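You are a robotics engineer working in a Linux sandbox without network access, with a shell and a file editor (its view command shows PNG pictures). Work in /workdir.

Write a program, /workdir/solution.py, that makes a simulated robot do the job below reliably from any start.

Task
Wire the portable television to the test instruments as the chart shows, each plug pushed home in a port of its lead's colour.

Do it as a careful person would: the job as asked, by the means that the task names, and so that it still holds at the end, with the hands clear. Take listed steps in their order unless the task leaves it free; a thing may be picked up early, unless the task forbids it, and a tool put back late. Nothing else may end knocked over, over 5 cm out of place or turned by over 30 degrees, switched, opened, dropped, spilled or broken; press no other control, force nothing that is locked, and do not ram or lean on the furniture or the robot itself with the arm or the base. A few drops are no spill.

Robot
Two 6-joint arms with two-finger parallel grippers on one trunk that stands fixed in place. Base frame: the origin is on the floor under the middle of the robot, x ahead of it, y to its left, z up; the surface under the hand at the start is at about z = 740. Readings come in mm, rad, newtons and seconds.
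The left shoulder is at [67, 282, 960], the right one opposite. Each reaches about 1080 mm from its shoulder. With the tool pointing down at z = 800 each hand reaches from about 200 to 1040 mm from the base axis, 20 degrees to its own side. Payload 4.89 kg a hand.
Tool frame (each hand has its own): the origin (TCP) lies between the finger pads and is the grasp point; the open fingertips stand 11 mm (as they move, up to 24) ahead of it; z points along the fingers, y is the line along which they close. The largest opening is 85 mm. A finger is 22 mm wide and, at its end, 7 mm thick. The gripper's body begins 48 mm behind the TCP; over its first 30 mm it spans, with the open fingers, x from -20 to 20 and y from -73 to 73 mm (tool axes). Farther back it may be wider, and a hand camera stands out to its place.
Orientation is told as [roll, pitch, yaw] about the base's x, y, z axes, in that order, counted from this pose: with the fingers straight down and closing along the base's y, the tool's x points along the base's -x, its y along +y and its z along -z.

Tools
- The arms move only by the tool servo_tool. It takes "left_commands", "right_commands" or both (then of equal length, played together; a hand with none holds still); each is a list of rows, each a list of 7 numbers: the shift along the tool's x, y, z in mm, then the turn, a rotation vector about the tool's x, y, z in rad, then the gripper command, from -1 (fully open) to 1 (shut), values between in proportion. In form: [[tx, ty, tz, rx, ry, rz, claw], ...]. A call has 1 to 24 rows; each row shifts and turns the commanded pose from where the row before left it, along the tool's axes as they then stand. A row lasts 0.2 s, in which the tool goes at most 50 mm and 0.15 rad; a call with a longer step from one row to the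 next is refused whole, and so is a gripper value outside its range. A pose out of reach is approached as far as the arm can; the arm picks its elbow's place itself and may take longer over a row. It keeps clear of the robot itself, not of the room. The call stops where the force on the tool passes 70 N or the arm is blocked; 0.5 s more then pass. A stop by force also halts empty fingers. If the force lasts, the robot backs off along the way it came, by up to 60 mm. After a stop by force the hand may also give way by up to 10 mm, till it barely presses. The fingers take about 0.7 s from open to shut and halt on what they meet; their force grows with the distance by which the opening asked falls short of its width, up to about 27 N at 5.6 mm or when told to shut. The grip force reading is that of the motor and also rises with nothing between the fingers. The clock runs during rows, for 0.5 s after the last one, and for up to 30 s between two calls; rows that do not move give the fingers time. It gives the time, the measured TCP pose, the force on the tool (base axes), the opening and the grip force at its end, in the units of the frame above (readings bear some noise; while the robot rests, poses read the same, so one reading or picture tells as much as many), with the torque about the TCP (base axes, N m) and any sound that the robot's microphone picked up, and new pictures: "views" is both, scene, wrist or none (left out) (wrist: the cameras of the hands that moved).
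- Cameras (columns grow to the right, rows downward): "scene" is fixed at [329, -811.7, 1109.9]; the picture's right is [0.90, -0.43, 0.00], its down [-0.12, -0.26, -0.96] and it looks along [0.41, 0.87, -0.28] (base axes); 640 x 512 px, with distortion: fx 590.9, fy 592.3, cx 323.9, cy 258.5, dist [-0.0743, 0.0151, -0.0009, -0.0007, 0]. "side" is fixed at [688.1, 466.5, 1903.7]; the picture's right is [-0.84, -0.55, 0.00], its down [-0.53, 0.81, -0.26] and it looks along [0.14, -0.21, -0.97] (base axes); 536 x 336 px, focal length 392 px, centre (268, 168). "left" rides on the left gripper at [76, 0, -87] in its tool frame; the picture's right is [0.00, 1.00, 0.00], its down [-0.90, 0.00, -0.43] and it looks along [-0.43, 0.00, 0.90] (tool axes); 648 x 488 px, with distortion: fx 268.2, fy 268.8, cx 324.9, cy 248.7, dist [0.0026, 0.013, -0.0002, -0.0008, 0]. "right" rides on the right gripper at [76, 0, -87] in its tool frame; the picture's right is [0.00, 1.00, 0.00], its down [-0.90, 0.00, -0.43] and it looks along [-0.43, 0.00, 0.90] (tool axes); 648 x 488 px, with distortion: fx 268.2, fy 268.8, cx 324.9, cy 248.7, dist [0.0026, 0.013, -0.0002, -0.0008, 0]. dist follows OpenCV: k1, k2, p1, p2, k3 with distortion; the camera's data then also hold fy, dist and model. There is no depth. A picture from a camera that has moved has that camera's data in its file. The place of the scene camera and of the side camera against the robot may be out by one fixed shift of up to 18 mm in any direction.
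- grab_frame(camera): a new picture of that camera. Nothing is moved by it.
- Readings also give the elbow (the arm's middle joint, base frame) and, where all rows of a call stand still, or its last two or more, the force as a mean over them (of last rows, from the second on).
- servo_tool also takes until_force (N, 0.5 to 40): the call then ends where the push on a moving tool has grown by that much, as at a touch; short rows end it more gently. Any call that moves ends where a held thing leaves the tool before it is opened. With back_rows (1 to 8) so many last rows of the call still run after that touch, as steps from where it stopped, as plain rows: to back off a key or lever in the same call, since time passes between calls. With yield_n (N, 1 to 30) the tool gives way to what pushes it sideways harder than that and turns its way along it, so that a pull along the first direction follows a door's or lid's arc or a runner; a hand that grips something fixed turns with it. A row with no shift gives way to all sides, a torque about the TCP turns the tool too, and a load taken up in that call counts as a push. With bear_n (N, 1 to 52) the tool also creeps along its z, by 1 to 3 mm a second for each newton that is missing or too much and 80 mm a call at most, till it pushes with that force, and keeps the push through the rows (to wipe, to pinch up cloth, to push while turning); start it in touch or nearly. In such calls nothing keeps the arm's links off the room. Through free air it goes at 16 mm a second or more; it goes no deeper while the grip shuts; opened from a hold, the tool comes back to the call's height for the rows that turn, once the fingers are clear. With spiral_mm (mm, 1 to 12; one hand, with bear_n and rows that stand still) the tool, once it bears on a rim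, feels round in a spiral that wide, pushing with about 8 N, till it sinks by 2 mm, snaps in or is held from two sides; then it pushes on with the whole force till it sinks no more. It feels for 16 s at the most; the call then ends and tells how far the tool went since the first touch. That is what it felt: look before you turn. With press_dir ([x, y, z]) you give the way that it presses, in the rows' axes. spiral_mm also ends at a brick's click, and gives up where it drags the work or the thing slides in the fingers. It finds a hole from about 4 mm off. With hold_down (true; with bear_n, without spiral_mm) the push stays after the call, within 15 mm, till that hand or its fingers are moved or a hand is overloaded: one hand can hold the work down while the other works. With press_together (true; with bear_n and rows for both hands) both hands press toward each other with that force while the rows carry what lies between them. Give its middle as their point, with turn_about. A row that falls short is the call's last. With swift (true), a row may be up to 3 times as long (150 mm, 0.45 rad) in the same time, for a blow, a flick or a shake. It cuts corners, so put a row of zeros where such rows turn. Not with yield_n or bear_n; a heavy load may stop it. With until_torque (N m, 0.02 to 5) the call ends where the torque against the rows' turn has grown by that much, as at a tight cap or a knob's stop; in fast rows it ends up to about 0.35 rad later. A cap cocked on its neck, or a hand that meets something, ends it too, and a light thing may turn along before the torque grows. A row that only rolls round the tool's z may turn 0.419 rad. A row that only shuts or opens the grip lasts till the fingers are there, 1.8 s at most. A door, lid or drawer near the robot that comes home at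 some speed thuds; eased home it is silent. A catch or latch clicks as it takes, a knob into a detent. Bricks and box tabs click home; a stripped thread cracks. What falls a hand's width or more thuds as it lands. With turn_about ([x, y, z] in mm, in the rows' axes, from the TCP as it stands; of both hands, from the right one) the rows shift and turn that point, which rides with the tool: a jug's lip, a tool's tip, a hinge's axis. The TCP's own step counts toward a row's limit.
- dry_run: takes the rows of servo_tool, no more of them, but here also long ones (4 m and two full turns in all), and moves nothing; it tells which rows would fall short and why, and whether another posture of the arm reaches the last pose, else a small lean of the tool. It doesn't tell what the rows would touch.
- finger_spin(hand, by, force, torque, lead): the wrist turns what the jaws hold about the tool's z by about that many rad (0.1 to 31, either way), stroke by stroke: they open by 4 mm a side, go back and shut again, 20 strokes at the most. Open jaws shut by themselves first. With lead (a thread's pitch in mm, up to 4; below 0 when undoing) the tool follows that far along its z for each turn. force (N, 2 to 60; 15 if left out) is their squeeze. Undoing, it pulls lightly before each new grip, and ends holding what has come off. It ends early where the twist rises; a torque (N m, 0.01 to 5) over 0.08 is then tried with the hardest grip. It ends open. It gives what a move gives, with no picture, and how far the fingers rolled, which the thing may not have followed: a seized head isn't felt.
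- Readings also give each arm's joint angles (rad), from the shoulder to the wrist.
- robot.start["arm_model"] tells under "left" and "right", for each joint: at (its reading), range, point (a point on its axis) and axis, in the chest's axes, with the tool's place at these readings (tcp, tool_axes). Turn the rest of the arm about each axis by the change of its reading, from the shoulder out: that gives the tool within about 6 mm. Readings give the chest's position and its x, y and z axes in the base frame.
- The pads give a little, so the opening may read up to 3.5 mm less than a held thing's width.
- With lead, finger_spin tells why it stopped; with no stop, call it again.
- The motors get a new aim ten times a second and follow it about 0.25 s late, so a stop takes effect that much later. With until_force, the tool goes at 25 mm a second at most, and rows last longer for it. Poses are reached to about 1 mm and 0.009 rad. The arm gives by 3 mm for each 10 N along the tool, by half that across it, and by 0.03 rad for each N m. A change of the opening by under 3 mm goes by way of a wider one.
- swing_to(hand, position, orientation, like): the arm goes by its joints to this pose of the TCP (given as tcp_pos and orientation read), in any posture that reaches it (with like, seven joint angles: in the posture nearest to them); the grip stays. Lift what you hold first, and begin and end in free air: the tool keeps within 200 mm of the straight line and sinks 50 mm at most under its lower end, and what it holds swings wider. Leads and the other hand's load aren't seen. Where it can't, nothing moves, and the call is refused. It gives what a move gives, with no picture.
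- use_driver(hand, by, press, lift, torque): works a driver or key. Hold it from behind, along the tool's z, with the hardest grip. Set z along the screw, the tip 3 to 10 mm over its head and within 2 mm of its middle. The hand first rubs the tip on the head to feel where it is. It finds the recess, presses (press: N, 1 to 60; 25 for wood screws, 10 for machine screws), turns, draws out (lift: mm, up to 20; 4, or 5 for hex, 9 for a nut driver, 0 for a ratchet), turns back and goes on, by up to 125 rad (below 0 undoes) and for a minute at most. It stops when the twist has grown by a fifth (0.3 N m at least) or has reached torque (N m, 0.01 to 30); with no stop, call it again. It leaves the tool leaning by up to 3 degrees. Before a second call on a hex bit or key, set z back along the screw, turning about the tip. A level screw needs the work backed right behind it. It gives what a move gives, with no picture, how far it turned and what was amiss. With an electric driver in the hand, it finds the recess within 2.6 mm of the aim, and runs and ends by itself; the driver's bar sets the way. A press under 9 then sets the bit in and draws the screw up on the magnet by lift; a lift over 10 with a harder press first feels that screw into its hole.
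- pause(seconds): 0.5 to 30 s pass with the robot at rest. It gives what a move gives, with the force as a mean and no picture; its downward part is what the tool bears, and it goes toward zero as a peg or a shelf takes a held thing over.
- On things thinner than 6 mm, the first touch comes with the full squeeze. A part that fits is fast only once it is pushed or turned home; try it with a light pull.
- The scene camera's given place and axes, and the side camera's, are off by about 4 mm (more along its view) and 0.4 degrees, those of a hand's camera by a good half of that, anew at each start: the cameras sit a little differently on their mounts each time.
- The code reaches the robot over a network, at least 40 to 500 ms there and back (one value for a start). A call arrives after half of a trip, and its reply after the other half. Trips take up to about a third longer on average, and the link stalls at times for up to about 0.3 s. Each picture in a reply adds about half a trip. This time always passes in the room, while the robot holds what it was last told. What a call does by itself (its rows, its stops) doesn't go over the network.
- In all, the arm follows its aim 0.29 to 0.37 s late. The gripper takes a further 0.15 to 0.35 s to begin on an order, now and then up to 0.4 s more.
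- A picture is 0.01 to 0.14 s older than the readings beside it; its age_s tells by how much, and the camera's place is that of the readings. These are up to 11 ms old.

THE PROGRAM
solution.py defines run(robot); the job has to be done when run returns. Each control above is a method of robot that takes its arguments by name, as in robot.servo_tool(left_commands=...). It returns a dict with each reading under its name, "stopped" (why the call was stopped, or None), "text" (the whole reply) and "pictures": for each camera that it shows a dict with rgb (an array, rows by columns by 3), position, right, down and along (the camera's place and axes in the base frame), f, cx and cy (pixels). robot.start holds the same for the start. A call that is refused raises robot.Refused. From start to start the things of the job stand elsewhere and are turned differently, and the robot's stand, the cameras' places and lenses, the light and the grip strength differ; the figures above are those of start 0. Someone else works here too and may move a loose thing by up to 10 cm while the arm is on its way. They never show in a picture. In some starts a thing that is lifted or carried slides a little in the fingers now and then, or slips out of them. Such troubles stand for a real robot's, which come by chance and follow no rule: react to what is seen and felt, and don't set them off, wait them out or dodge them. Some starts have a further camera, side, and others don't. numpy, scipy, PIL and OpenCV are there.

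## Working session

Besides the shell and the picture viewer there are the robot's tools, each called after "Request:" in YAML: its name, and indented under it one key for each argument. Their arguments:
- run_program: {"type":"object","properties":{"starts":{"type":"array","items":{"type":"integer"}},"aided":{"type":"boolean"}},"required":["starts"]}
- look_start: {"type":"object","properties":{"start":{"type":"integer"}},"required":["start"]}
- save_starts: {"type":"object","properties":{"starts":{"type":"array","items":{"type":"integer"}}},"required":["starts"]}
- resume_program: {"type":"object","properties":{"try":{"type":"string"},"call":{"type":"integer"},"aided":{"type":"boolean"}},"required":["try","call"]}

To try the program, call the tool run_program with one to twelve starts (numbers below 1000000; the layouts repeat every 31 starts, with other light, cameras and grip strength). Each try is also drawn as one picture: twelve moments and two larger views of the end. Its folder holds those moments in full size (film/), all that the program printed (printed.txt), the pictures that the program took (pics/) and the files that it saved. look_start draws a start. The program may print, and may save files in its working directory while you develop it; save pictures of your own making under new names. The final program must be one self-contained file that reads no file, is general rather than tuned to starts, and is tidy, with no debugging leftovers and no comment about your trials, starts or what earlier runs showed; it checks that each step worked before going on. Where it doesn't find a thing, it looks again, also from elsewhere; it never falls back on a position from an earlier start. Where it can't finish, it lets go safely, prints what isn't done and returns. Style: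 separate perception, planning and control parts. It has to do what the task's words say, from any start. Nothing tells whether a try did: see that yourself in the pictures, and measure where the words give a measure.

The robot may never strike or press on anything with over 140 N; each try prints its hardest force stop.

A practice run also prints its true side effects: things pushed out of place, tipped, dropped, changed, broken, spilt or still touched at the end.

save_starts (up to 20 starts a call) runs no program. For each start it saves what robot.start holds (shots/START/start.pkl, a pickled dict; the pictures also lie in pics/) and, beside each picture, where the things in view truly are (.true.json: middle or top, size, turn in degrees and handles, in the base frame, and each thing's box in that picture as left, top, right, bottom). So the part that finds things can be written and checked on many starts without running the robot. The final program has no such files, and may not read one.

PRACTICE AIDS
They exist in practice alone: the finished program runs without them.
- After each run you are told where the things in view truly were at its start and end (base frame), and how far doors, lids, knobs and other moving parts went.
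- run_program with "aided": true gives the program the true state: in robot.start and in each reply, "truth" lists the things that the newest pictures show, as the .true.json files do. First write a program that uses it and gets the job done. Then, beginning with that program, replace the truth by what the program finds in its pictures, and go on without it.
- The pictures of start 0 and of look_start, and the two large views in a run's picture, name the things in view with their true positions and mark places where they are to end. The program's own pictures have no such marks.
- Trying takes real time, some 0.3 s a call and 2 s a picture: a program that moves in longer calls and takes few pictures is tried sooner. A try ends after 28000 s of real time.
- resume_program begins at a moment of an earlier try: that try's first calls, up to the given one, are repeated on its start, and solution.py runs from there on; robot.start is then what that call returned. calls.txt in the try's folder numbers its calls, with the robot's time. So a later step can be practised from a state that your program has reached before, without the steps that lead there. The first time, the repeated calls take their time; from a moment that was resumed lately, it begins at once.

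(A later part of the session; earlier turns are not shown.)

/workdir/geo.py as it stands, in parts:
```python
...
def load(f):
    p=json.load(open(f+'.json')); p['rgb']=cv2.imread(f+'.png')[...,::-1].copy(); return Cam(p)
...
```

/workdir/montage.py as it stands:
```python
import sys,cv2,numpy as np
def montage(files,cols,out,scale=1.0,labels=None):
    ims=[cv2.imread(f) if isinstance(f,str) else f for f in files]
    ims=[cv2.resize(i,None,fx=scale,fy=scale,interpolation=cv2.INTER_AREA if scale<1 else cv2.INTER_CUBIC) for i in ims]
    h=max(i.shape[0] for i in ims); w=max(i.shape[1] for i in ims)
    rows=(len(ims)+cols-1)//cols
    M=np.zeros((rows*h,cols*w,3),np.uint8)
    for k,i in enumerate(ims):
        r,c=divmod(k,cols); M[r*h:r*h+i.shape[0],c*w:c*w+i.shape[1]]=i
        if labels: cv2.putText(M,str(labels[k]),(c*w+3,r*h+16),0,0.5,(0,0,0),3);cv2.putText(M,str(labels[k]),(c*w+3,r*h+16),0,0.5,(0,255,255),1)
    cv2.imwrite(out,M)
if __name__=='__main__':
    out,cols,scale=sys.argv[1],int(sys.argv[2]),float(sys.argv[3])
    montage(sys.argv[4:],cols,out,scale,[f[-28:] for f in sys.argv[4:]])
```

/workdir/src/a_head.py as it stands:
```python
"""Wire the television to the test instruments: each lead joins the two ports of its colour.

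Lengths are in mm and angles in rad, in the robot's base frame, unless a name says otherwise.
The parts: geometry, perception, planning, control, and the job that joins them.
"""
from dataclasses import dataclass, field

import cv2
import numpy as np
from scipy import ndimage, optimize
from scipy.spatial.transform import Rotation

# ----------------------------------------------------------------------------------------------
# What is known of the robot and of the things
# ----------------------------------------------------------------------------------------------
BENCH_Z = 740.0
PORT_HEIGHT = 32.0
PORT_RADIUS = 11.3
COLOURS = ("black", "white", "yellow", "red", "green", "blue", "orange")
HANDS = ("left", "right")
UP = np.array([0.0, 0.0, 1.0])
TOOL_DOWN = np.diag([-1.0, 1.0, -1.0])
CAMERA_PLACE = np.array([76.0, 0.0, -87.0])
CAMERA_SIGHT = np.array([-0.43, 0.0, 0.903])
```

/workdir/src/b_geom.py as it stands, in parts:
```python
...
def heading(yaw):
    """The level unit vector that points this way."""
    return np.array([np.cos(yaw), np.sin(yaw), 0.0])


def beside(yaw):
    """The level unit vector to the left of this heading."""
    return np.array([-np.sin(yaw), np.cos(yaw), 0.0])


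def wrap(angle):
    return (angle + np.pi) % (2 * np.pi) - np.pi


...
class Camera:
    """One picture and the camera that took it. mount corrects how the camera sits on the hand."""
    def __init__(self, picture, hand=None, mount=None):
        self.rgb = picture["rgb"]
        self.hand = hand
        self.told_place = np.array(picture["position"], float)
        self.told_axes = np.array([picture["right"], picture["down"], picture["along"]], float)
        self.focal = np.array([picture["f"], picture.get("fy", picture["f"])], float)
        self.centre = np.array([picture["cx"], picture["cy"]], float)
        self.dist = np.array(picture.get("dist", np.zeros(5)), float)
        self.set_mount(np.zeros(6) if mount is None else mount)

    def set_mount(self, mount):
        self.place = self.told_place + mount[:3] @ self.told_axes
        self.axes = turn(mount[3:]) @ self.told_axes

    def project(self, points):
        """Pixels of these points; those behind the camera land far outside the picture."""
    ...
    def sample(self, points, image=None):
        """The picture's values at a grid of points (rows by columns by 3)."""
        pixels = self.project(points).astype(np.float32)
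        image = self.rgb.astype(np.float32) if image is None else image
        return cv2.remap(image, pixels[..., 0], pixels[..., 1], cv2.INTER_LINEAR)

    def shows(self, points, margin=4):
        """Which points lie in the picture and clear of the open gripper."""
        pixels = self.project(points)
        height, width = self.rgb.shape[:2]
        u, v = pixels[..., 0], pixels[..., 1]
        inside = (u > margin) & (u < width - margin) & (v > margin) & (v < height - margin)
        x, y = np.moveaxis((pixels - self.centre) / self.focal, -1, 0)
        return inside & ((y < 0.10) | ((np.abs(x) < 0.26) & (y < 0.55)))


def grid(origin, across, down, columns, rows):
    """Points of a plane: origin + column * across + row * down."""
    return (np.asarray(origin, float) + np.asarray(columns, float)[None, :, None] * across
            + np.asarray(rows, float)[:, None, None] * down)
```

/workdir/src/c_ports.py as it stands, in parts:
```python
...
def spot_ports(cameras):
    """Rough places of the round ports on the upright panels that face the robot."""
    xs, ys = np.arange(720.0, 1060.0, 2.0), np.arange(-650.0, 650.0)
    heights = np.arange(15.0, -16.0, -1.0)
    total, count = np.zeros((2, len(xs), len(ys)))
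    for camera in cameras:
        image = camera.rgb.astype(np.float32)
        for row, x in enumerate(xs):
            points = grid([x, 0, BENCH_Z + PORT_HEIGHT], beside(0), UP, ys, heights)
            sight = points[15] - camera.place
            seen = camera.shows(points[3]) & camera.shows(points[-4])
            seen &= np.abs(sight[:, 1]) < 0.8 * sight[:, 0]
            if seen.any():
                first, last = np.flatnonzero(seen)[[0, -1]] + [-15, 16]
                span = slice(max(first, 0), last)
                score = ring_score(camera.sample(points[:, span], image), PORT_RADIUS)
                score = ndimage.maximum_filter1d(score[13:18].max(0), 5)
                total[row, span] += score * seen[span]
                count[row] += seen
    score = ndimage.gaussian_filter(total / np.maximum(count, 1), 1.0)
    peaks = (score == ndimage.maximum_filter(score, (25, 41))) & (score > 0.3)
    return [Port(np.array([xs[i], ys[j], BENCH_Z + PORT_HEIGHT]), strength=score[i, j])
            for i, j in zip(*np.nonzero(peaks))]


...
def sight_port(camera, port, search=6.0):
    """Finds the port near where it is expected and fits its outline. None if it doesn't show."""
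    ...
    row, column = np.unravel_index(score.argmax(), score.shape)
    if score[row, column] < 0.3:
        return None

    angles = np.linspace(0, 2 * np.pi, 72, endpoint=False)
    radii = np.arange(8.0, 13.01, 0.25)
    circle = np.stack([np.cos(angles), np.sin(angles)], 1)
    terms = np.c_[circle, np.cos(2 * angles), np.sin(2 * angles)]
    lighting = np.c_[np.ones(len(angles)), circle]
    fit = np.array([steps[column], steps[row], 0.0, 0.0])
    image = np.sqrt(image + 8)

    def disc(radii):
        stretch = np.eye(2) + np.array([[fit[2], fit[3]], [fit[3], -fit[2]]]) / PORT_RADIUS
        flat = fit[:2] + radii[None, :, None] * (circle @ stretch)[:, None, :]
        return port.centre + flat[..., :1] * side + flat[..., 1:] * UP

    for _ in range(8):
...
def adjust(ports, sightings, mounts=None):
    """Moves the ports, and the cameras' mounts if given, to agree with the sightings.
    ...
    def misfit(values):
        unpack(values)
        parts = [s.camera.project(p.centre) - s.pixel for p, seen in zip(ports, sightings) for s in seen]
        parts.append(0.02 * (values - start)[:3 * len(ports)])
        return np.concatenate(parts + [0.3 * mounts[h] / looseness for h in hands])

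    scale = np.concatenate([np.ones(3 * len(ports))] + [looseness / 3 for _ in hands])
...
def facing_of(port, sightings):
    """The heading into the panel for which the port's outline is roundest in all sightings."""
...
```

```bash
cd /workdir; ls -l --time-style=full-iso runs/006*/log.pkl runs/006*/solution.py | awk '{print $7,$9}'; python3 - <<'E'
import pickle,glob
from montage import montage
ims=[]
for d in sorted(glob.glob('runs/006*')):
    L=[r for r in pickle.load(open(d+'/log.pkl','rb')) if r['tag'] in('bench','look')]
    for k in (1,6,8): ims.append(list(L[k]['pictures'].values())[0]['rgb'][:300,:,::-1].copy())
montage(ims,3,'v/a.png',0.75)
E
```

```text
03:28:15.234544912 runs/006_start1/log.pkl
03:26:53.511875232 runs/006_start1/solution.py
03:28:20.770545177 runs/006_start12/log.pkl
03:26:54.844363187 runs/006_start12/solution.py
03:28:48.466546501 runs/006_start15/log.pkl
03:27:31.923293439 runs/006_start15/solution.py
03:28:18.018653847 runs/006_start2/log.pkl
03:26:53.788553594 runs/006_start2/solution.py
03:28:50.638546605 runs/006_start4/log.pkl
03:27:29.742786890 runs/006_start4/solution.py
03:28:49.286546540 runs/006_start6/log.pkl
03:27:29.940068044 runs/006_start6/solution.py
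03:28:45.922546379 runs/006_start8/log.pkl
03:27:28.050775299 runs/006_start8/solution.py
03:28:20.662545172 runs/006_start9/log.pkl
03:26:52.749738366 runs/006_start9/solution.py
```

View /workdir/v/a.png

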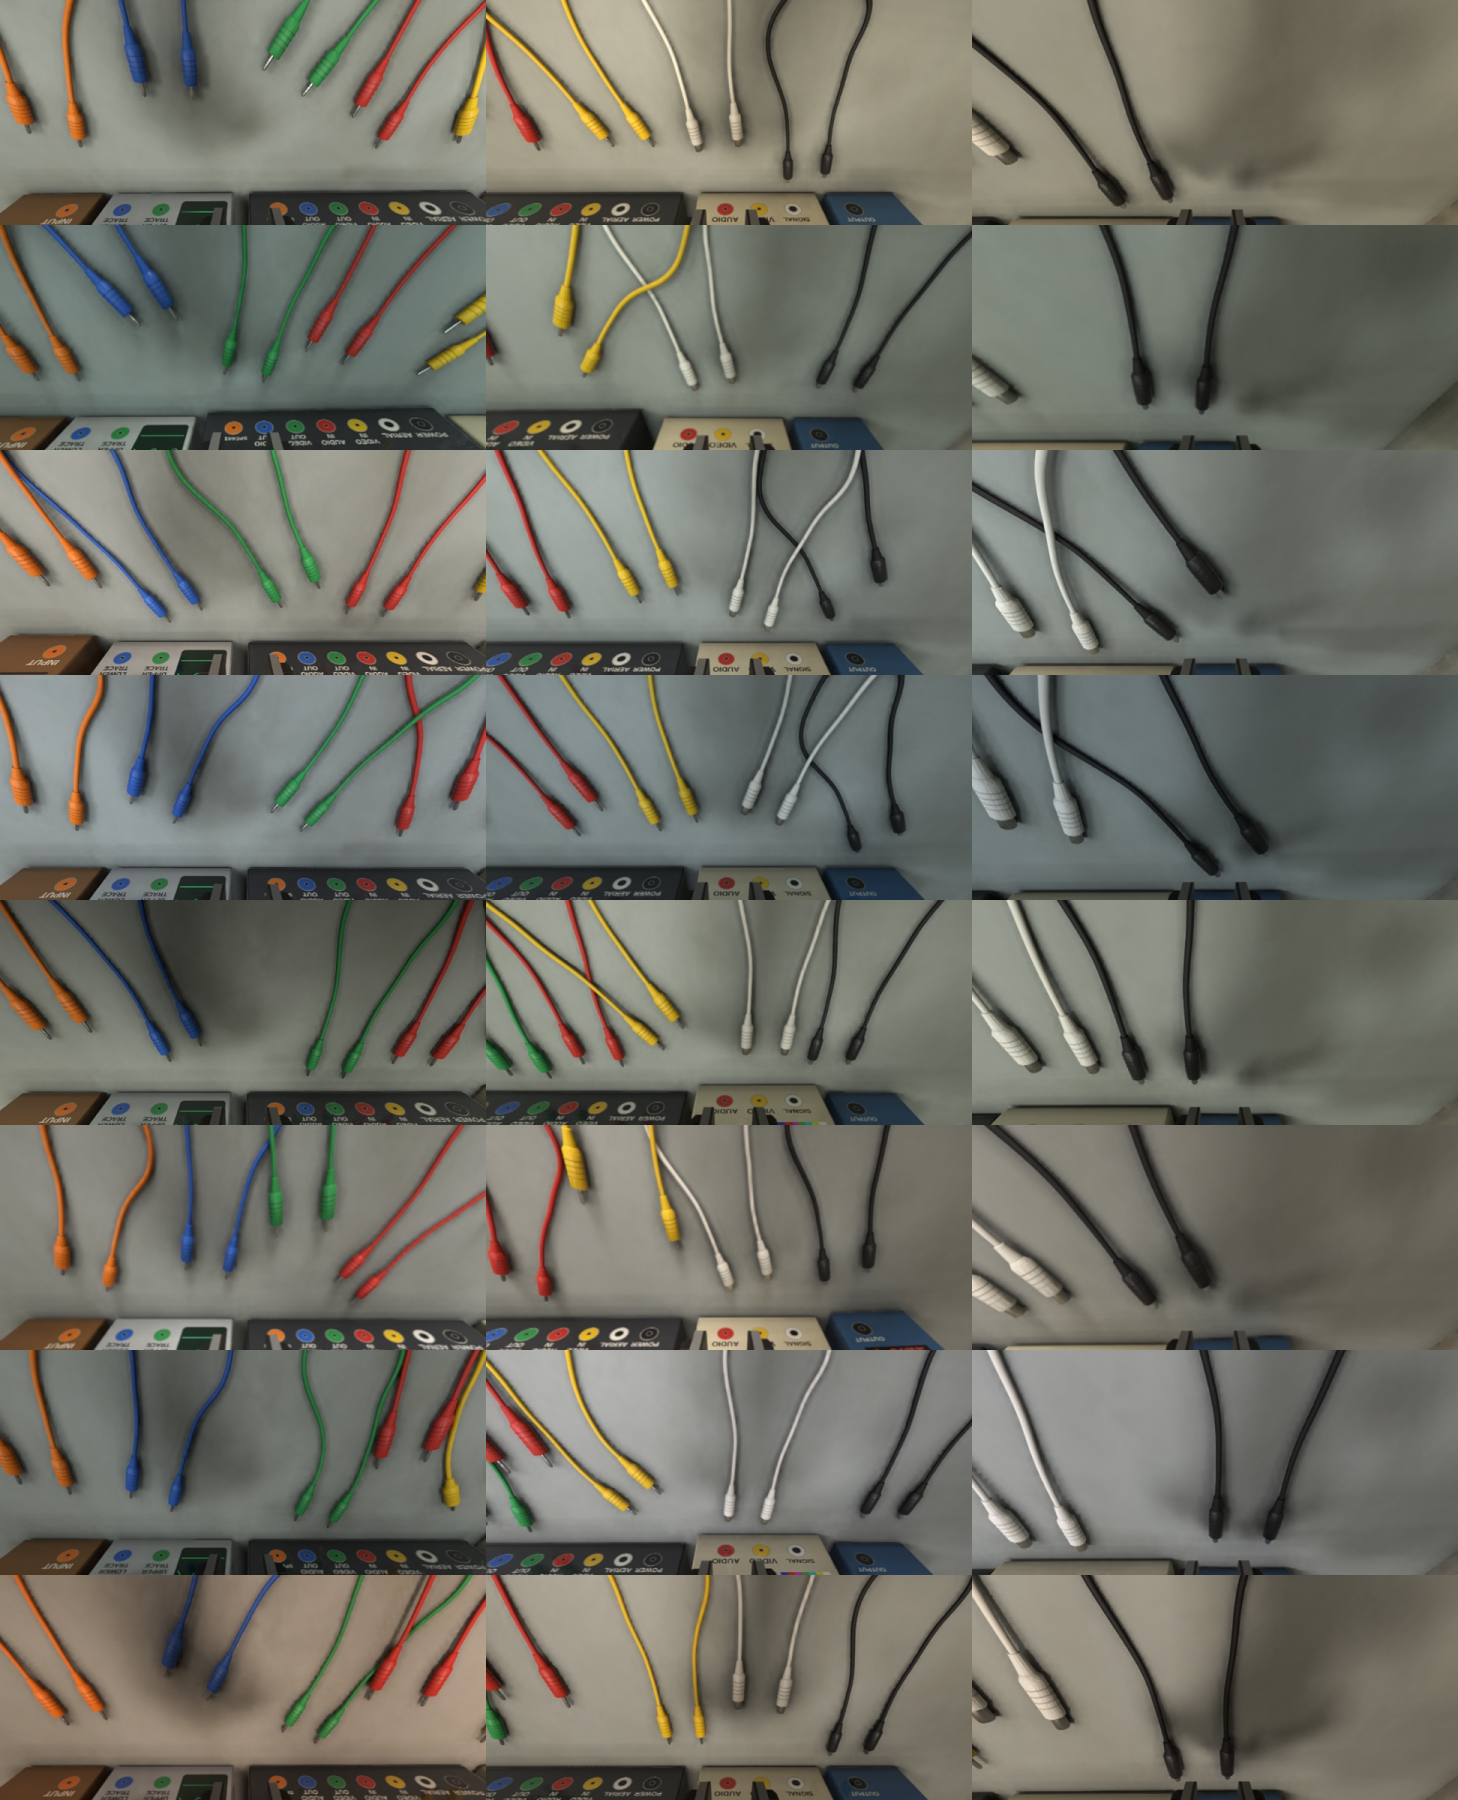

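```bash
cd /workdir; sed -i 's/^PORT_HEIGHT = 32.0/PORT_HEIGHT = 36.0/' src/a_head.py; cat >> src/a_head.py <<'E'
HUES_DEG = {"red": 0.0, "orange": 24.0, "yellow": 49.0, "green": 130.0, "blue": 220.0}
PIN_LENGTH = dict.fromkeys(COLOURS, 13.0) | {"black": 8.0, "white": 9.0}
PLUG_RADIUS = 6.5
# The plug's outline: distance behind the front of its body, and radius. The last bit is cable.
PLUG_OUTLINE = np.array([[0, 6.5], [26, 6.5], [30, 4.4], [30.01, 4.1], [42, 2.8], [42.01, 2], [47, 2]])
E
python3 - <<'E'
s=open('/workdir/src/b_geom.py').read()
s=s.replace('''        """Which points lie in the picture and clear of the open gripper."""''','''        """Which points lie in the picture and clear of the gripper."""''')
s=s.replace('''        x, y = np.moveaxis((pixels - self.centre) / self.focal, -1, 0)
        return inside & ((y < 0.10) | ((np.abs(x) < 0.26) & (y < 0.55)))
''','''        return inside & (v < self.clear_rows)
''')
s=s.replace('''        self.set_mount(np.zeros(6)''','''        self.clear_rows = int(self.centre[1] + 0.05 * self.focal[1])
        self.set_mount(np.zeros(6)''')
open('/workdir/src/b_geom.py','w').write(s)
s=open('/workdir/src/c_ports.py').read()
s=s.replace("    lighting = np.c_[np.ones(len(angles)), circle]\n","")
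s=s.replace("""        parts.append(0.02 * (values - start)[:3 * len(ports)])
""","""        parts.append(0.02 * (values - start)[:3 * len(ports)])
        parts.append([0.7 * (p.centre[2] - BENCH_Z - PORT_HEIGHT) for p in ports])
""")
s=s.replace("score > 0.3)","score > 0.55)")
open('/workdir/src/c_ports.py','w').write(s)
E
cat > src/d_leads.py <<'E'


# ----------------------------------------------------------------------------------------------
# Perception: the leads
# ----------------------------------------------------------------------------------------------
def ramp(value, low, high):
    return np.clip((value - low) / (high - low), 0, 1)


def saturation_and_hue(ratio):
    hsv = cv2.cvtColor(np.ascontiguousarray(ratio, np.float32).reshape(-1, 1, 3), cv2.COLOR_RGB2HSV)
    hsv = hsv.reshape(ratio.shape)
    return hsv[..., 1], hsv[..., 0]


def nearest_hue(hue):
    """Index into HUES_DEG of the nearest hue."""
    known = np.array(list(HUES_DEG.values()), np.float32)
    return np.abs((hue[..., None] - known + 180) % 360 - 180).argmin(-1)


def panel_line(ports, y):
    """How far ahead the instruments' panels stand at this y."""
    places = np.array(sorted((p.centre[1], p.centre[0]) for p in ports))
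    return np.interp(y, places[:, 0], places[:, 1])


class BenchView:
    """A picture of the bench, split into one map for each lead's colour (0 to 1)."""

    def __init__(self, camera, ports):
        self.camera = camera
        image = camera.rgb.astype(np.float32) + 8
        height, width = image.shape[:2]
        pixels = grid([0, 0], np.array([1, 0]), np.array([0, 1]),
                      np.arange(1.5, width, 4), np.arange(1.5, height, 4))
        rays = camera.rays(pixels)
        reach = (camera.place[2] - BENCH_Z) / np.maximum(-rays[..., 2], 0.05)
        spots = camera.place + rays * reach[..., None]
        room = cv2.resize((panel_line(ports, spots[..., 1]) - spots[..., 0]).astype(np.float32),
                          (width, height))
        self.on_bench = (room > 5) & (np.arange(height)[:, None] < camera.clear_rows)
        scale = camera.focal[0] / np.median(reach[:camera.clear_rows // 4])
        self.bench = self._bench_colour(image, self.on_bench, scale)
        ratio = image / self.bench
        saturation, hue = saturation_and_hue(cv2.GaussianBlur(ratio, (0, 0), 0.5))
        light = np.log(ratio.mean(2))
        coloured = ramp(saturation, 0.14, 0.56)
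        kind = nearest_hue(hue)
        self.maps = {name: coloured * (kind == k) for k, name in enumerate(HUES_DEG)}
        grey = 1 - ramp(saturation, 0.2, 0.35)
        self.maps["white"] = grey * ramp(light, 0.04, 0.28)
        self.maps["black"] = grey * ramp(-light, 0.35, 0.85)
        self.maps = {name: m.astype(np.float32) for name, m in self.maps.items()}

    @staticmethod
    def _bench_colour(image, on_bench, scale):
        """The colour that the bare bench has at each pixel, shadows included."""
        size = (image.shape[1] // 4, image.shape[0] // 4)
        small = cv2.resize(image, size, interpolation=cv2.INTER_AREA)
        usable = cv2.resize(on_bench.astype(np.float32), size, interpolation=cv2.INTER_AREA) > 0.99
        bench = np.median(small[usable] if usable.any() else small.reshape(-1, 3), axis=0)
        plain = usable * (1 - ramp(saturation_and_hue(small / bench)[0], 0.15, 0.3))
        plain = np.maximum(plain, 1e-4).astype(np.float32)
        weight = plain
        for blur, tolerance in ((30, 0.4), (16, 0.2), (11, 0.12), (8, 0.08), (7, 0.08)):
            sigma = max(blur * scale / 4, 1.0)
            bench = (cv2.GaussianBlur(small * weight[..., None], (0, 0), sigma)
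                     / cv2.GaussianBlur(weight, (0, 0), sigma)[..., None])
            off = np.abs(np.log(small / bench)).max(2)
            weight = plain / (1 + (off / tolerance) ** 4)
        return cv2.resize(bench, image.shape[1::-1])

    def lookup(self, points, colours=COLOURS):
        """The maps of these colours at a grid of points, and which of the points show."""
        pixels = self.camera.project(points).astype(np.float32)
        u, v = pixels[..., 0], pixels[..., 1]
        seen = cv2.remap(self.on_bench.astype(np.uint8), u, v, cv2.INTER_NEAREST) > 0
        return np.stack([cv2.remap(self.maps[c], u, v, cv2.INTER_LINEAR) for c in colours]), seen


@dataclass
class Plug:
    """A plug: the middle of its body's front, where the pin starts, and the way the pin points."""
    colour: str
    front: np.ndarray
    yaw: float
    score: float = 0.0

    def at(self, behind):
        """The point on the axis that lies so far behind the front."""
        return self.front - behind * heading(self.yaw)


def plug_template(along, across):
    """Weights that sum to 1 over a plug and to -1 over the band round it. along counts backward."""
    radius = np.interp(along, *PLUG_OUTLINE.T)
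    outside = np.maximum(np.abs(across) - radius, -along)
    in_reach = along < PLUG_OUTLINE[-1, 0]
    inner = ramp(-outside, -0.5, 1.0) * in_reach
    band = ramp(outside, 0.5, 2.0) * ramp(-outside, -6.0, -4.5) * in_reach
    return inner / inner.sum() - band / band.sum()


def top_view(views, xs, ys, z):
    """The colours' maps on a level grid (rows by x), averaged over the views, and their weight."""
    points = grid([0, 0, z], beside(0), heading(0), ys, xs)
    total = np.zeros((len(COLOURS), len(xs), len(ys)), np.float32)
    weights = np.zeros((len(xs), len(ys)), np.float32)
    for view in views:
        maps, seen = view.lookup(points)
        sight = view.camera.place - points
        weight = seen * (sight[..., 2] / np.linalg.norm(sight, axis=2)) ** 4
        weight = np.where(weight > 0.1, weight, 0).astype(np.float32)
        total += maps * weight
        weights += weight
    return total / np.maximum(weights, 1e-6), weights


def spot_plugs(views, colours=COLOURS):
    """The plugs that lie on the bench in these views, best first."""
    places = np.array([v.camera.place for v in views])
    xs = np.arange(places[:, 0].min() - 120, places[:, 0].max() + 260, 1.5)
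    ys = np.arange(places[:, 1].min() - 260, places[:, 1].max() + 260, 1.5)
    z = BENCH_Z + PLUG_RADIUS
    maps, weights = top_view(views, xs, ys, z)
    yaws = np.radians(np.arange(-180, 180, 7.5))
    middle, half = 14.0, 25
    dx, dy = 1.5 * np.mgrid[-half:half + 1, -half:half + 1]
    templates = np.stack([plug_template(middle - dx * np.cos(a) - dy * np.sin(a),
                                        dy * np.cos(a) - dx * np.sin(a)) for a in yaws])
    templates = templates.reshape(len(yaws), -1).astype(np.float32)
    plugs = []
    for colour in colours:
        own = maps[COLOURS.index(colour)]
        thick = ndimage.gaussian_filter(own, 2.5)
        rows, columns = np.nonzero((thick > 0.5) & (thick > 0.85 * ndimage.maximum_filter(thick, 7)))
        if len(rows) == 0:
            continue
        windows = np.lib.stride_tricks.sliding_window_view(np.pad(own, half), dx.shape)
        scores = np.concatenate([windows[rows[k:k + 2000], columns[k:k + 2000]].reshape(-1, dx.size)
                                 @ templates.T for k in range(0, len(rows), 2000)])
        best = scores.max(1)
        for _ in range(5):
            k = best.argmax()
            if best[k] < 0.35:
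                break
            yaw = yaws[scores[k].argmax()]
            front = np.array([xs[rows[k]], ys[columns[k]], z]) + middle * heading(yaw)
            plugs.append(Plug(colour, front, yaw, float(best[k])))
            offsets = 1.5 * np.c_[rows - rows[k], columns - columns[k]]
            best[(np.abs(offsets @ heading(yaw)[:2] + 4) < 24) & (np.abs(offsets @ beside(yaw)[:2]) < 9)] = 0
    return sorted(plugs, key=lambda p: -p.score)


def ball_outline(camera, front, axis, count=36):
    """Points on the plug's visible outline in pixels, with outward normals, and where they lie."""
    sight = front - 15 * axis - camera.place
    side = np.cross(axis, sight)
    side /= np.linalg.norm(side)
    return side
E
cat > lib.py <<'E'
import pickle,time,sys,glob,json,os
for f in sorted(glob.glob('/workdir/src/[a-z]_*.py')): exec(compile(open(f).read(),f,'exec'))
np.set_printoptions(precision=2,suppress=True,linewidth=200)
from montage import montage
PAL=dict(black=(40,40,40),white=(255,255,255),yellow=(0,220,255),red=(0,0,230),green=(0,180,0),blue=(255,80,0),orange=(0,130,255))
def paint(maps):
    out=np.zeros(maps[0].shape+(3,),np.float32)+np.array([150,130,140])
    for m,c in zip(maps,COLOURS): out=out*(1-m[...,None])+m[...,None]*np.array(PAL[c])
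    return out.astype(np.uint8)
E
cat > t2.py <<'E'
from lib import *
D={}
for d in sorted(glob.glob('runs/006*')):
    L=pickle.load(open(d+'/log.pkl','rb'))
    C=[(r['tag'],Camera(p,h),r['truth']) for r in L for h,p in r['pictures'].items()]
    t=time.time()
    ports=spot_ports([c for g,c,_ in C if g=='scan']); ports.sort(key=lambda p:p.centre[1]); n0=len(ports)
    cams=[c for g,c,_ in C if g in('scan','cal')]
    mounts={h:np.zeros(6) for h in HANDS}
    for it,search in enumerate((8,3)):
        S=[[x for x in (sight_port(c,p,search) for c in cams) if x] for p in ports]
        ports=[p for p,x in zip(ports,S) if len(x)>1]; S=[x for x in S if len(x)>1]
        e=adjust(ports,S,mounts)
        for p,x in zip(ports,S): p.yaw=facing_of(p,x)
    for g,c,_ in C: c.set_mount(mounts[c.hand])
    print(d,n0,len(ports),'%.2f'%e,[np.r_[m[:3],m[3:]*1000].round(1) for h,m in mounts.items()],'%.1f'%(time.time()-t))
    print('   ',' '.join('%.1f/%.0f/%.0f(%d)'%(*p.centre[:2],np.degrees(p.yaw),len(x)) for p,x in zip(ports,S)))
    D[d]=(C,ports,S,mounts)
pickle.dump(D,open('d6.pkl','wb'))
E
python3 t2.py
```

```text
runs/006_start1 14 14 0.13 [array([ 2.4, -2. , -2.8, -0.1,  1. ,  1.4]), array([-1.3, -0.4,  3. , -3.3,  1.2, -4.8])] 6.0
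    884.0/-391/-0(4) 884.1/-321/0(4) 884.0/-271/0(5) 884.1/-118/0(6) 884.1/-79/0(6) 884.3/-40/-0(5) 884.6/-1/0(7) 884.8/38/0(7) 884.8/77/-0(7) 884.9/117/0(5) 884.7/217/-0(6) 884.5/262/0(5) 884.9/306/0(5) 885.1/387/0(4)
runs/006_start12 14 14 0.13 [array([ 0.2, -1.4,  2.1,  1.1, -4.9,  2.7]), array([-0.8, -1.2,  4.3,  4.7, -3.5,  0.2])] 6.3
    884.8/-440/0(3) 884.9/-370/0(4) 884.9/-320/0(4) 876.1/-173/2(6) 875.2/-134/2(6) 874.2/-95/2(6) 873.3/-56/2(6) 872.2/-17/1(7) 871.1/22/1(8) 870.2/61/2(8) 884.5/167/-0(6) 884.6/212/0(6) 884.3/257/0(5) 884.2/338/0(5)
runs/006_start15 14 14 0.21 [array([-0.6, -2. , -2.3,  3. ,  1.4, -2. ]), array([-0.8,  0.3,  1.4,  3.8,  2. , -0.6])] 6.7
    871.9/-400/-1(4) 884.0/-321/0(4) 884.1/-271/0(5) 884.2/-118/0(6) 884.2/-79/0(6) 884.2/-40/0(5) 884.4/-1/0(7) 884.3/38/-0(8) 884.4/77/0(7) 884.5/116/-0(6) 884.6/216/-0(6) 884.3/261/-0(5) 884.6/306/0(5) 885.2/387/-0(4)
runs/006_start2 14 14 0.13 [array([ 1.2,  0.4, -0.2, -1.3,  0.1, -0.4]), array([-1. , -2. ,  1.9, -0.8, -0.7,  2.3])] 5.7
    885.7/-390/0(3) 885.6/-320/0(4) 885.6/-270/0(5) 885.3/-117/0(6) 885.2/-78/0(6) 885.3/-39/0(5) 885.2/-0/0(7) 885.0/39/0(7) 885.0/78/-0(7) 885.0/117/0(6) 885.1/217/0(6) 884.8/262/0(4) 884.7/307/0(5) 884.7/388/0(4)
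runs/006_start4 14 14 0.17 [array([-2.1, -1. , -6.7,  4.3,  2.6,  2.7]), array([-0.6, -1.7, -0. ,  2.7, -3.3,  3. ])] 6.0
    884.9/-390/-0(4) 884.9/-320/0(4) 884.8/-270/0(5) 884.6/-118/0(6) 884.6/-79/-0(6) 885.0/-40/-0(5) 884.9/-1/0(7) 884.8/39/-0(7) 884.8/77/-0(7) 884.9/117/0(5) 871.4/210/0(7) 871.0/255/0(7) 870.6/300/0(5) 885.1/388/-0(4)
runs/006_start6 14 14 0.15 [array([ 2.7,  1.1,  1.7,  0. , -1.7,  1. ]), array([-0.2, -2.3,  0.4,  1.8,  3.3,  2.7])] 5.9
    884.5/-389/-0(4) 884.0/-318/0(4) 884.0/-268/0(5) 884.7/-116/-0(6) 884.7/-77/0(6) 884.6/-38/0(5) 884.5/0/0(7) 884.6/40/0(7) 884.6/78/0(7) 884.8/117/-0(6) 884.9/217/-0(6) 885.0/262/0(4) 885.2/307/0(5) 877.5/393/4(4)
runs/006_start8 14 14 0.15 [array([-1.1, -2.3, -2.3, -0.1,  1.6, -6.2]), array([ 2.1,  1. ,  1. , -0.4,  1.8, -0.7])] 6.3
    884.1/-390/-0(4) 884.3/-320/-0(4) 884.3/-271/-0(5) 884.6/-117/-0(6) 884.7/-78/0(6) 884.5/-39/-0(5) 884.9/-0/0(7) 884.9/39/-0(8) 885.0/78/-0(7) 885.3/117/0(6) 868.9/214/-1(7) 869.0/259/0(7) 869.2/304/-0(5) 885.3/397/-1(4)
runs/006_start9 14 14 0.23 [array([-0.2,  0.9,  0.9, -0.2,  1. , -2.1]), array([-1.8, -1.1, -0.2,  0.6, -5.8, -3.2])] 5.4
    884.7/-390/-0(4) 884.7/-320/0(4) 884.9/-270/0(5) 884.9/-117/0(6) 885.0/-78/0(6) 885.1/-39/0(5) 885.1/-0/0(7) 884.9/39/0(7) 884.9/78/0(7) 884.9/117/-0(6) 884.9/217/-0(6) 884.7/262/-0(4) 884.8/307/0(5) 884.7/387/-0(4)
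```

```bash
cd /workdir; python3 - <<'E'
s=open('/workdir/src/d_leads.py').read()
s=s[:s.index('def ball_outline')]
s+='''class Silhouette:
    """Scores poses of a plug by the evidence that its silhouette covers in one picture."""
    ZOOM = 3

    def __init__(self, camera, evidence, near):
        self.camera = camera
        reach = 50 * camera.focal[0] / max((near - camera.place) @ camera.axes[2], 60.0)
        size = int(2 * reach * self.ZOOM)
        self.corner = camera.project(near) - reach
        shift = np.float32([[1 / self.ZOOM, 0, self.corner[0]], [0, 1 / self.ZOOM, self.corner[1]]])
        self.evidence = cv2.warpAffine(evidence, shift, (size, size),
                                       flags=cv2.INTER_LINEAR | cv2.WARP_INVERSE_MAP)
        self.mask = np.zeros((size, size), np.uint8)
        self.pixel_area = (100 / size) ** 2
        angles = np.linspace(0, 2 * np.pi, 20, endpoint=False)
        self.circle = np.stack([np.cos(angles), np.sin(angles)], 1)

    def draw(self, front, axis):
        side = np.cross(UP, axis)
        side /= np.linalg.norm(side)
        ring = self.circle @ np.array([side, np.cross(axis, side)])
        rings = front - PLUG_OUTLINE[:, :1, None] * axis + PLUG_OUTLINE[:, 1:, None] * ring
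        pixels = np.clip((self.camera.project(rings) - self.corner) * self.ZOOM, -2e4, 2e4)
        pixels = np.round(pixels * 16).astype(np.int32)
        self.mask[:] = 0
        for part in (pixels[:3], pixels[3:5], pixels[5:]):
            cv2.fillConvexPoly(self.mask, cv2.convexHull(part.reshape(-1, 2)), 1, shift=4)
        return self.mask

    def score(self, front, axis):
        """Evidence times area, in square mm."""
        mask = self.draw(front, axis)
        return cv2.mean(self.evidence, mask)[0] * cv2.countNonZero(mask) * self.pixel_area


def climb(score, steps, rounds=4):
    """Pattern search from zero, along the given steps and their halves."""
    steps = np.asarray(steps, float)
    best = np.zeros(steps.shape[1])
    top = score(best)
    for _ in range(rounds):
        for _ in range(8):
            before = top
            for step in np.r_[steps, -steps]:
                value = score(best + step)
                if value > top:
                    best, top = best + step, value
            if top == before:
                break
        steps = steps / 2
    return best, top


def fit_plug(views, plug):
    """The lying plug's pose, refined in these views. Its score is the share of it that shows."""
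    shapes = []
    for view in views:
        if view.camera.shows(np.array([plug.at(0), plug.at(30)])).all():
            own = view.maps[plug.colour]
            others = sum(m for colour, m in view.maps.items() if colour not in (plug.colour, "black"))
            evidence = (2 * own - 1) * (1 - 0.8 * np.minimum(others, 1)) * view.on_bench
            shapes.append(Silhouette(view.camera, evidence.astype(np.float32), plug.at(20)))
    if not shapes:
        return Plug(plug.colour, plug.front, plug.yaw, 0.0)

    def pose(change):
        middle = plug.at(18) + change[0] * heading(plug.yaw) + change[1] * beside(plug.yaw)
        axis = heading(plug.yaw + change[2])
        return middle + 18 * axis, axis

    change, total = climb(lambda c: sum(s.score(*pose(c)) for s in shapes), np.diag([2.0, 1.6, 0.08]))
    area = sum(s.draw(*pose(change)).sum() * s.pixel_area for s in shapes)
    return Plug(plug.colour, pose(change)[0], wrap(plug.yaw + change[2]), total / max(area, 1.0))
'''
open('/workdir/src/d_leads.py','w').write(s)
E
cat > t3.py <<'E'
from lib import *
D=pickle.load(open('d6.pkl','rb')); ims=[]; E=[]
for d,(C,ports,S,mounts) in D.items():
    truth=[t for t in C[0][2] if 'plug' in t['name']]
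    truth={(t['name'],tuple(t['centre'])):t for _,_,T in C for t in T if 'plug' in t['name']}.values()
    for h in HANDS:
        t0=time.time()
        V=[BenchView(c,ports) for g,c,_ in C if g=='bench' and c.hand==h]
        V2=[BenchView(c,ports) for g,c,_ in C if g=='look' and c.hand==h]
        t1=time.time();P=spot_plugs(V);t2=time.time()
        F=[fit_plug(V,p) for p in P];t3=time.time()
        print(d[9:],h,' '.join(f'{p.colour[:3]}{p.score:.2f}/{f.score:.2f}' for p,f in zip(P,F)))
        maps,w=top_view(V,np.arange(640,900,1.),np.arange(-500,200,1.)+(400 if h=='left' else 0),746.5)
        im=paint(maps); im[w==0]=0
        for f in F:
            a,b=[(int(q[1]+500-(400 if h=='left' else 0)),int(q[0]-640)) for q in (f.at(30),f.at(-13))]
            cv2.arrowedLine(im,a,b,(255,0,255),1)
            if f.score<0.3: continue
            c=f.at((30-PIN_LENGTH[f.colour])/2)
            for t in truth:
                if t['name'].startswith(f.colour) and np.linalg.norm(c-t['centre'])<15:
                    g=fit_plug(V2[:1],f) ; g2=fit_plug(V2[1:],f); g=max(g,g2,key=lambda x:x.score)
                    row=[COLOURS.index(f.colour)]
                    for q in (f,g):
                        e=q.at((30-PIN_LENGTH[f.colour])/2)-t['centre']
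                        row+=[e@heading(f.yaw),e@beside(f.yaw),(np.degrees(q.yaw)-t['yaw']+180)%180-90,q.score]
                    E.append(row)
        ims.append(im)
print(t1-t0,t2-t1,t3-t2)
E=np.array(E)
for k in range(5):
    e=E[E[:,0]==k][:,1:]; print(COLOURS[k],len(e),e.mean(0),e.std(0),np.abs(e).max(0))
montage(ims[:12],2,'v/a.png',1)
E
python3 t3.py
```

```text
start1 left red0.91/0.85 yel0.91/0.91 yel0.89/0.88 red0.88/0.83 gre0.80/0.50 bla0.79/0.69 bla0.77/0.72 whi0.76/0.43 whi0.75/0.34 gre0.74/0.44 yel0.45/0.88 yel0.44/-0.05 yel0.43/0.86
start1 right ora0.94/0.91 yel0.91/0.93 yel0.91/0.92 ora0.90/0.92 red0.90/0.86 red0.89/0.85 blu0.88/0.81 blu0.88/0.79 whi0.84/0.37 gre0.80/0.55 gre0.79/0.55 yel0.51/0.91 yel0.49/0.08 yel0.47/0.89 ora0.45/0.30
start12 left yel0.93/0.93 red0.90/0.84 red0.89/0.82 yel0.89/0.90 whi0.83/0.46 gre0.81/0.52 whi0.79/0.49 bla0.78/0.60 bla0.69/0.65 yel0.44/0.00 red0.44/-0.10
start12 right blu0.93/0.83 yel0.91/0.92 blu0.90/0.74 red0.90/0.86 whi0.89/0.44 red0.88/0.85 ora0.87/0.92 gre0.86/0.62 yel0.85/0.93 gre0.85/0.60 ora0.84/0.92 yel0.51/0.00 yel0.48/0.91 yel0.48/-0.07 ora0.47/0.09 ora0.47/0.94 ora0.46/0.92
start15 left red0.92/0.84 yel0.90/0.92 red0.88/0.83 yel0.87/0.92 whi0.83/0.62 bla0.82/0.73 bla0.80/0.70 whi0.79/0.51 gre0.72/0.38 gre0.69/0.41 yel0.44/0.91 yel0.44/0.92 bla0.40/-0.03
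start15 right ora0.91/0.93 red0.90/0.86 blu0.90/0.84 yel0.89/0.93 red0.87/0.85 ora0.86/0.89 blu0.85/0.82 yel0.85/0.93 gre0.83/0.61 gre0.81/0.62 yel0.53/0.93 yel0.51/0.00 yel0.51/0.07 ora0.47/-0.07 ora0.42/0.93
start2 left yel0.94/0.92 yel0.91/0.92 red0.90/0.84 red0.89/0.83 bla0.86/0.72 gre0.85/0.58 whi0.84/0.63 gre0.83/0.57 whi0.80/0.56 bla0.79/0.73 yel0.45/0.89 yel0.44/0.91
start2 right blu0.93/0.82 ora0.92/0.92 blu0.92/0.80 red0.91/0.85 red0.90/0.86 yel0.90/0.92 ora0.89/0.92 yel0.82/0.92 gre0.79/0.51 gre0.78/0.53 yel0.56/0.92 yel0.54/0.92 yel0.52/0.00 ora0.46/-0.16
start4 left yel0.94/0.92 yel0.90/0.91 red0.89/0.83 red0.88/0.83 whi0.85/0.60 gre0.83/0.48 gre0.81/0.55 whi0.79/0.47 bla0.78/0.60 bla0.71/0.68 yel0.46/0.82 yel0.45/0.90 yel0.44/0.00
start4 right yel0.93/0.93 red0.92/0.85 blu0.91/0.81 ora0.90/0.92 blu0.89/0.82 yel0.88/0.93 red0.88/0.86 ora0.87/0.91 gre0.79/0.59 gre0.76/0.55 yel0.50/0.00 yel0.49/0.15 yel0.48/0.93 ora0.47/0.92 ora0.47/0.02 red0.46/0.20 ora0.43/0.86
start6 left yel0.92/0.91 yel0.91/0.92 red0.91/0.85 red0.89/0.83 whi0.82/0.58 bla0.82/0.65 whi0.82/0.60 bla0.80/0.69 gre0.79/0.47 gre0.60/0.00 yel0.50/0.00 yel0.46/0.88 yel0.44/0.73
start6 right yel0.95/0.90 blu0.92/0.84 blu0.91/0.82 ora0.91/0.93 ora0.90/0.91 red0.89/0.86 red0.84/0.86 gre0.82/0.55 gre0.79/0.56 yel0.79/0.93 yel0.57/0.13 yel0.54/0.81 yel0.48/0.00 ora0.46/0.16 ora0.46/0.92 ora0.45/0.87 red0.43/0.83
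start8 left yel0.92/0.90 red0.91/0.84 red0.91/0.89 yel0.87/0.91 whi0.87/0.63 gre0.84/0.51 whi0.82/0.50 gre0.82/0.53 bla0.71/0.66 bla0.69/0.67 red0.47/0.82 yel0.47/0.20 yel0.43/0.52 yel0.39/-0.02
start8 right blu0.92/0.81 yel0.92/0.93 red0.92/0.86 yel0.91/0.91 ora0.91/0.91 blu0.91/0.80 red0.91/0.88 ora0.87/0.94 gre0.80/0.56 gre0.80/0.54 yel0.47/0.25 ora0.46/0.12 yel0.44/0.01 yel0.44/0.81 ora0.41/0.90
start9 left red0.91/0.84 yel0.91/0.92 red0.90/0.89 yel0.89/0.93 gre0.85/0.58 gre0.82/0.57 whi0.76/0.47 whi0.73/0.40 bla0.72/0.74 bla0.68/0.71 yel0.47/0.93 yel0.46/0.20 yel0.46/0.92
start9 right blu0.93/0.81 blu0.93/0.81 ora0.90/0.91 red0.88/0.84 ora0.86/0.93 red0.82/0.71 yel0.80/0.94 gre0.78/0.49 gre0.77/0.49 yel0.72/0.93 yel0.55/0.42 yel0.54/0.94 yel0.54/0.06 ora0.49/0.93 ora0.48/0.11 ora0.43/0.90
0.24623680114746094 0.08649158477783203 0.5499951839447021
black 16 [-1.97 -0.11  0.25  0.68 -5.17  1.45  0.9   0.76] [0.53 0.53 0.43 0.04 2.6  1.48 1.45 0.29] [3.39 1.21 0.99 0.74 9.05 3.29 4.01 0.91]
white 18 [-1.13  0.06  0.24  0.51  0.56 -1.09 -1.29  0.33] [0.56 0.84 0.72 0.09 4.98 2.46 2.54 0.22] [ 2.08  2.04  2.29  0.63 13.35  7.04  6.88  0.69]
yellow 53 [-2.48  0.06  0.22  0.91 -2.05  0.29  0.39  0.48] [1.26 0.79 0.56 0.03 0.94 0.68 0.8  0.45] [7.2  2.11 1.29 0.94 6.36 2.11 3.36 0.95]
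red 34 [-1.74  0.22 -0.13  0.84 -1.62  0.26 -0.08  0.46] [0.94 0.73 0.87 0.03 0.76 0.7  0.93 0.44] [4.86 1.8  3.35 0.89 3.16 1.56 3.35 0.92]
green 30 [-1.81  0.1  -0.14  0.53 -1.73  0.15  0.11  0.34] [0.73 0.65 0.66 0.06 0.75 0.6  0.91 0.34] [3.73 1.54 1.73 0.62 3.73 1.43 2.44 0.73]
```

View /workdir/v/a.png

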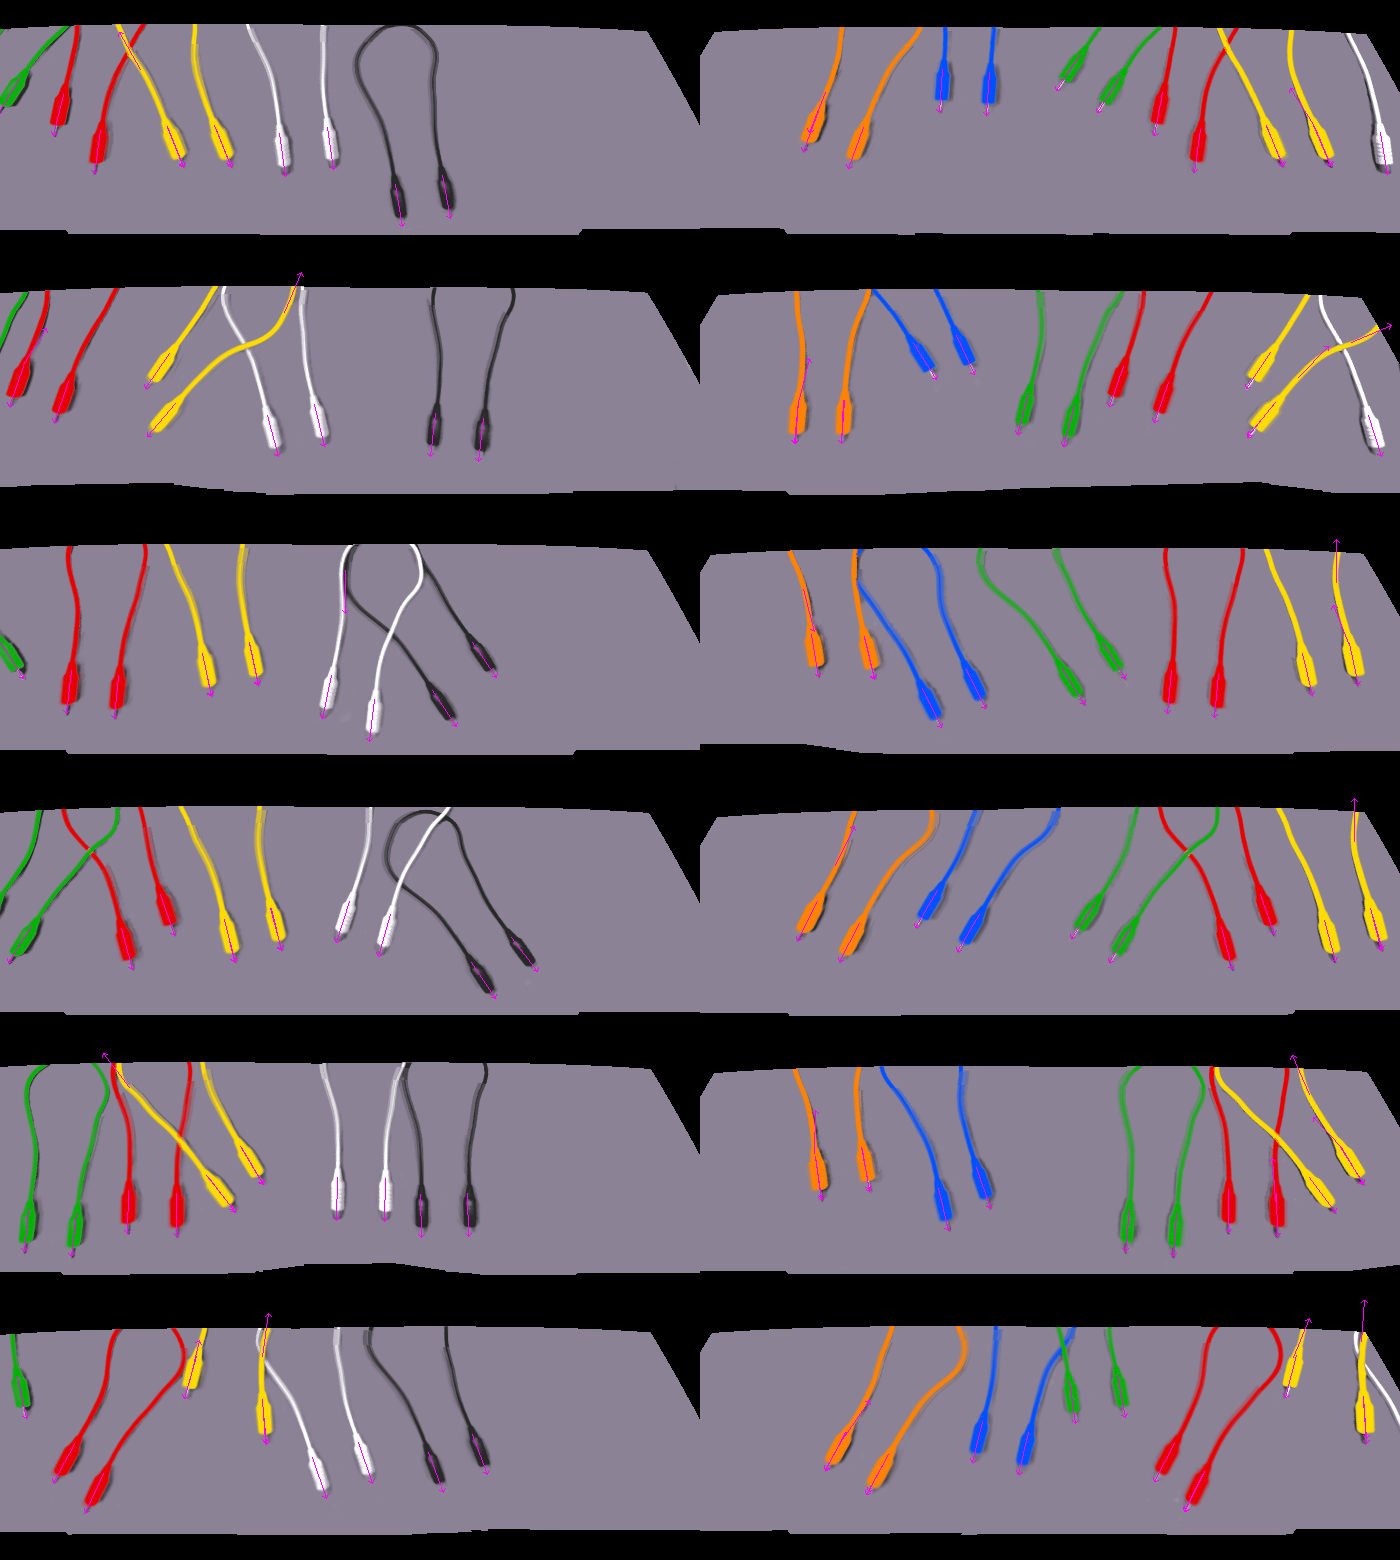

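```bash
cd /workdir; cat > t4.py <<'E'
from lib import *
D=pickle.load(open('d6.pkl','rb')); ims=[]
for d,(C,ports,S,mounts) in list(D.items())[:]:
    truth={(t['name'],tuple(t['centre'])):t for _,_,T in C for t in T if 'plug' in t['name']}.values()
    for t in truth:
        c=np.array(t['centre']);c[2]=746.5; yaw=np.radians((t['yaw']+180)%180-90)
        best=None
        for g,cam,_ in C:
            s=c-cam.place; dist=np.linalg.norm(s)
            q=abs(s@heading(yaw))/dist
            if cam.shows(np.array([c+40*heading(yaw),c-45*heading(yaw)])).all() and q<0.3 and dist<260:
                if best is None or dist<best[0]: best=(dist,cam)
        if best:
            cam=best[1]; s=c-cam.place; side=np.cross(heading(yaw),s); side/=np.linalg.norm(side)
            im=cam.sample(grid(c,heading(yaw),side,np.arange(-42,30,1/8),np.arange(-10,10,1/8)))
            ims.append((t['name'],best[0],im))
out=[]
for n in ('black','white','yellow','red','green'):
    L=sorted([i for i in ims if i[0].startswith(n)],key=lambda i:i[1])[:3]
    for i in L:
        im=np.clip(i[2]*(140/np.median(i[2])),0,255).astype(np.uint8)[...,::-1].copy()
        for x in range(-40,30,5):
            cv2.line(im,((x+42)*8,0),((x+42)*8,14 if x%10 else 22),(0,0,255) if x else (255,0,0),1)
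        out.append(im)
montage(out,3,'v/a.png',1)
E
python3 t4.py
```

```text
(no output)
```

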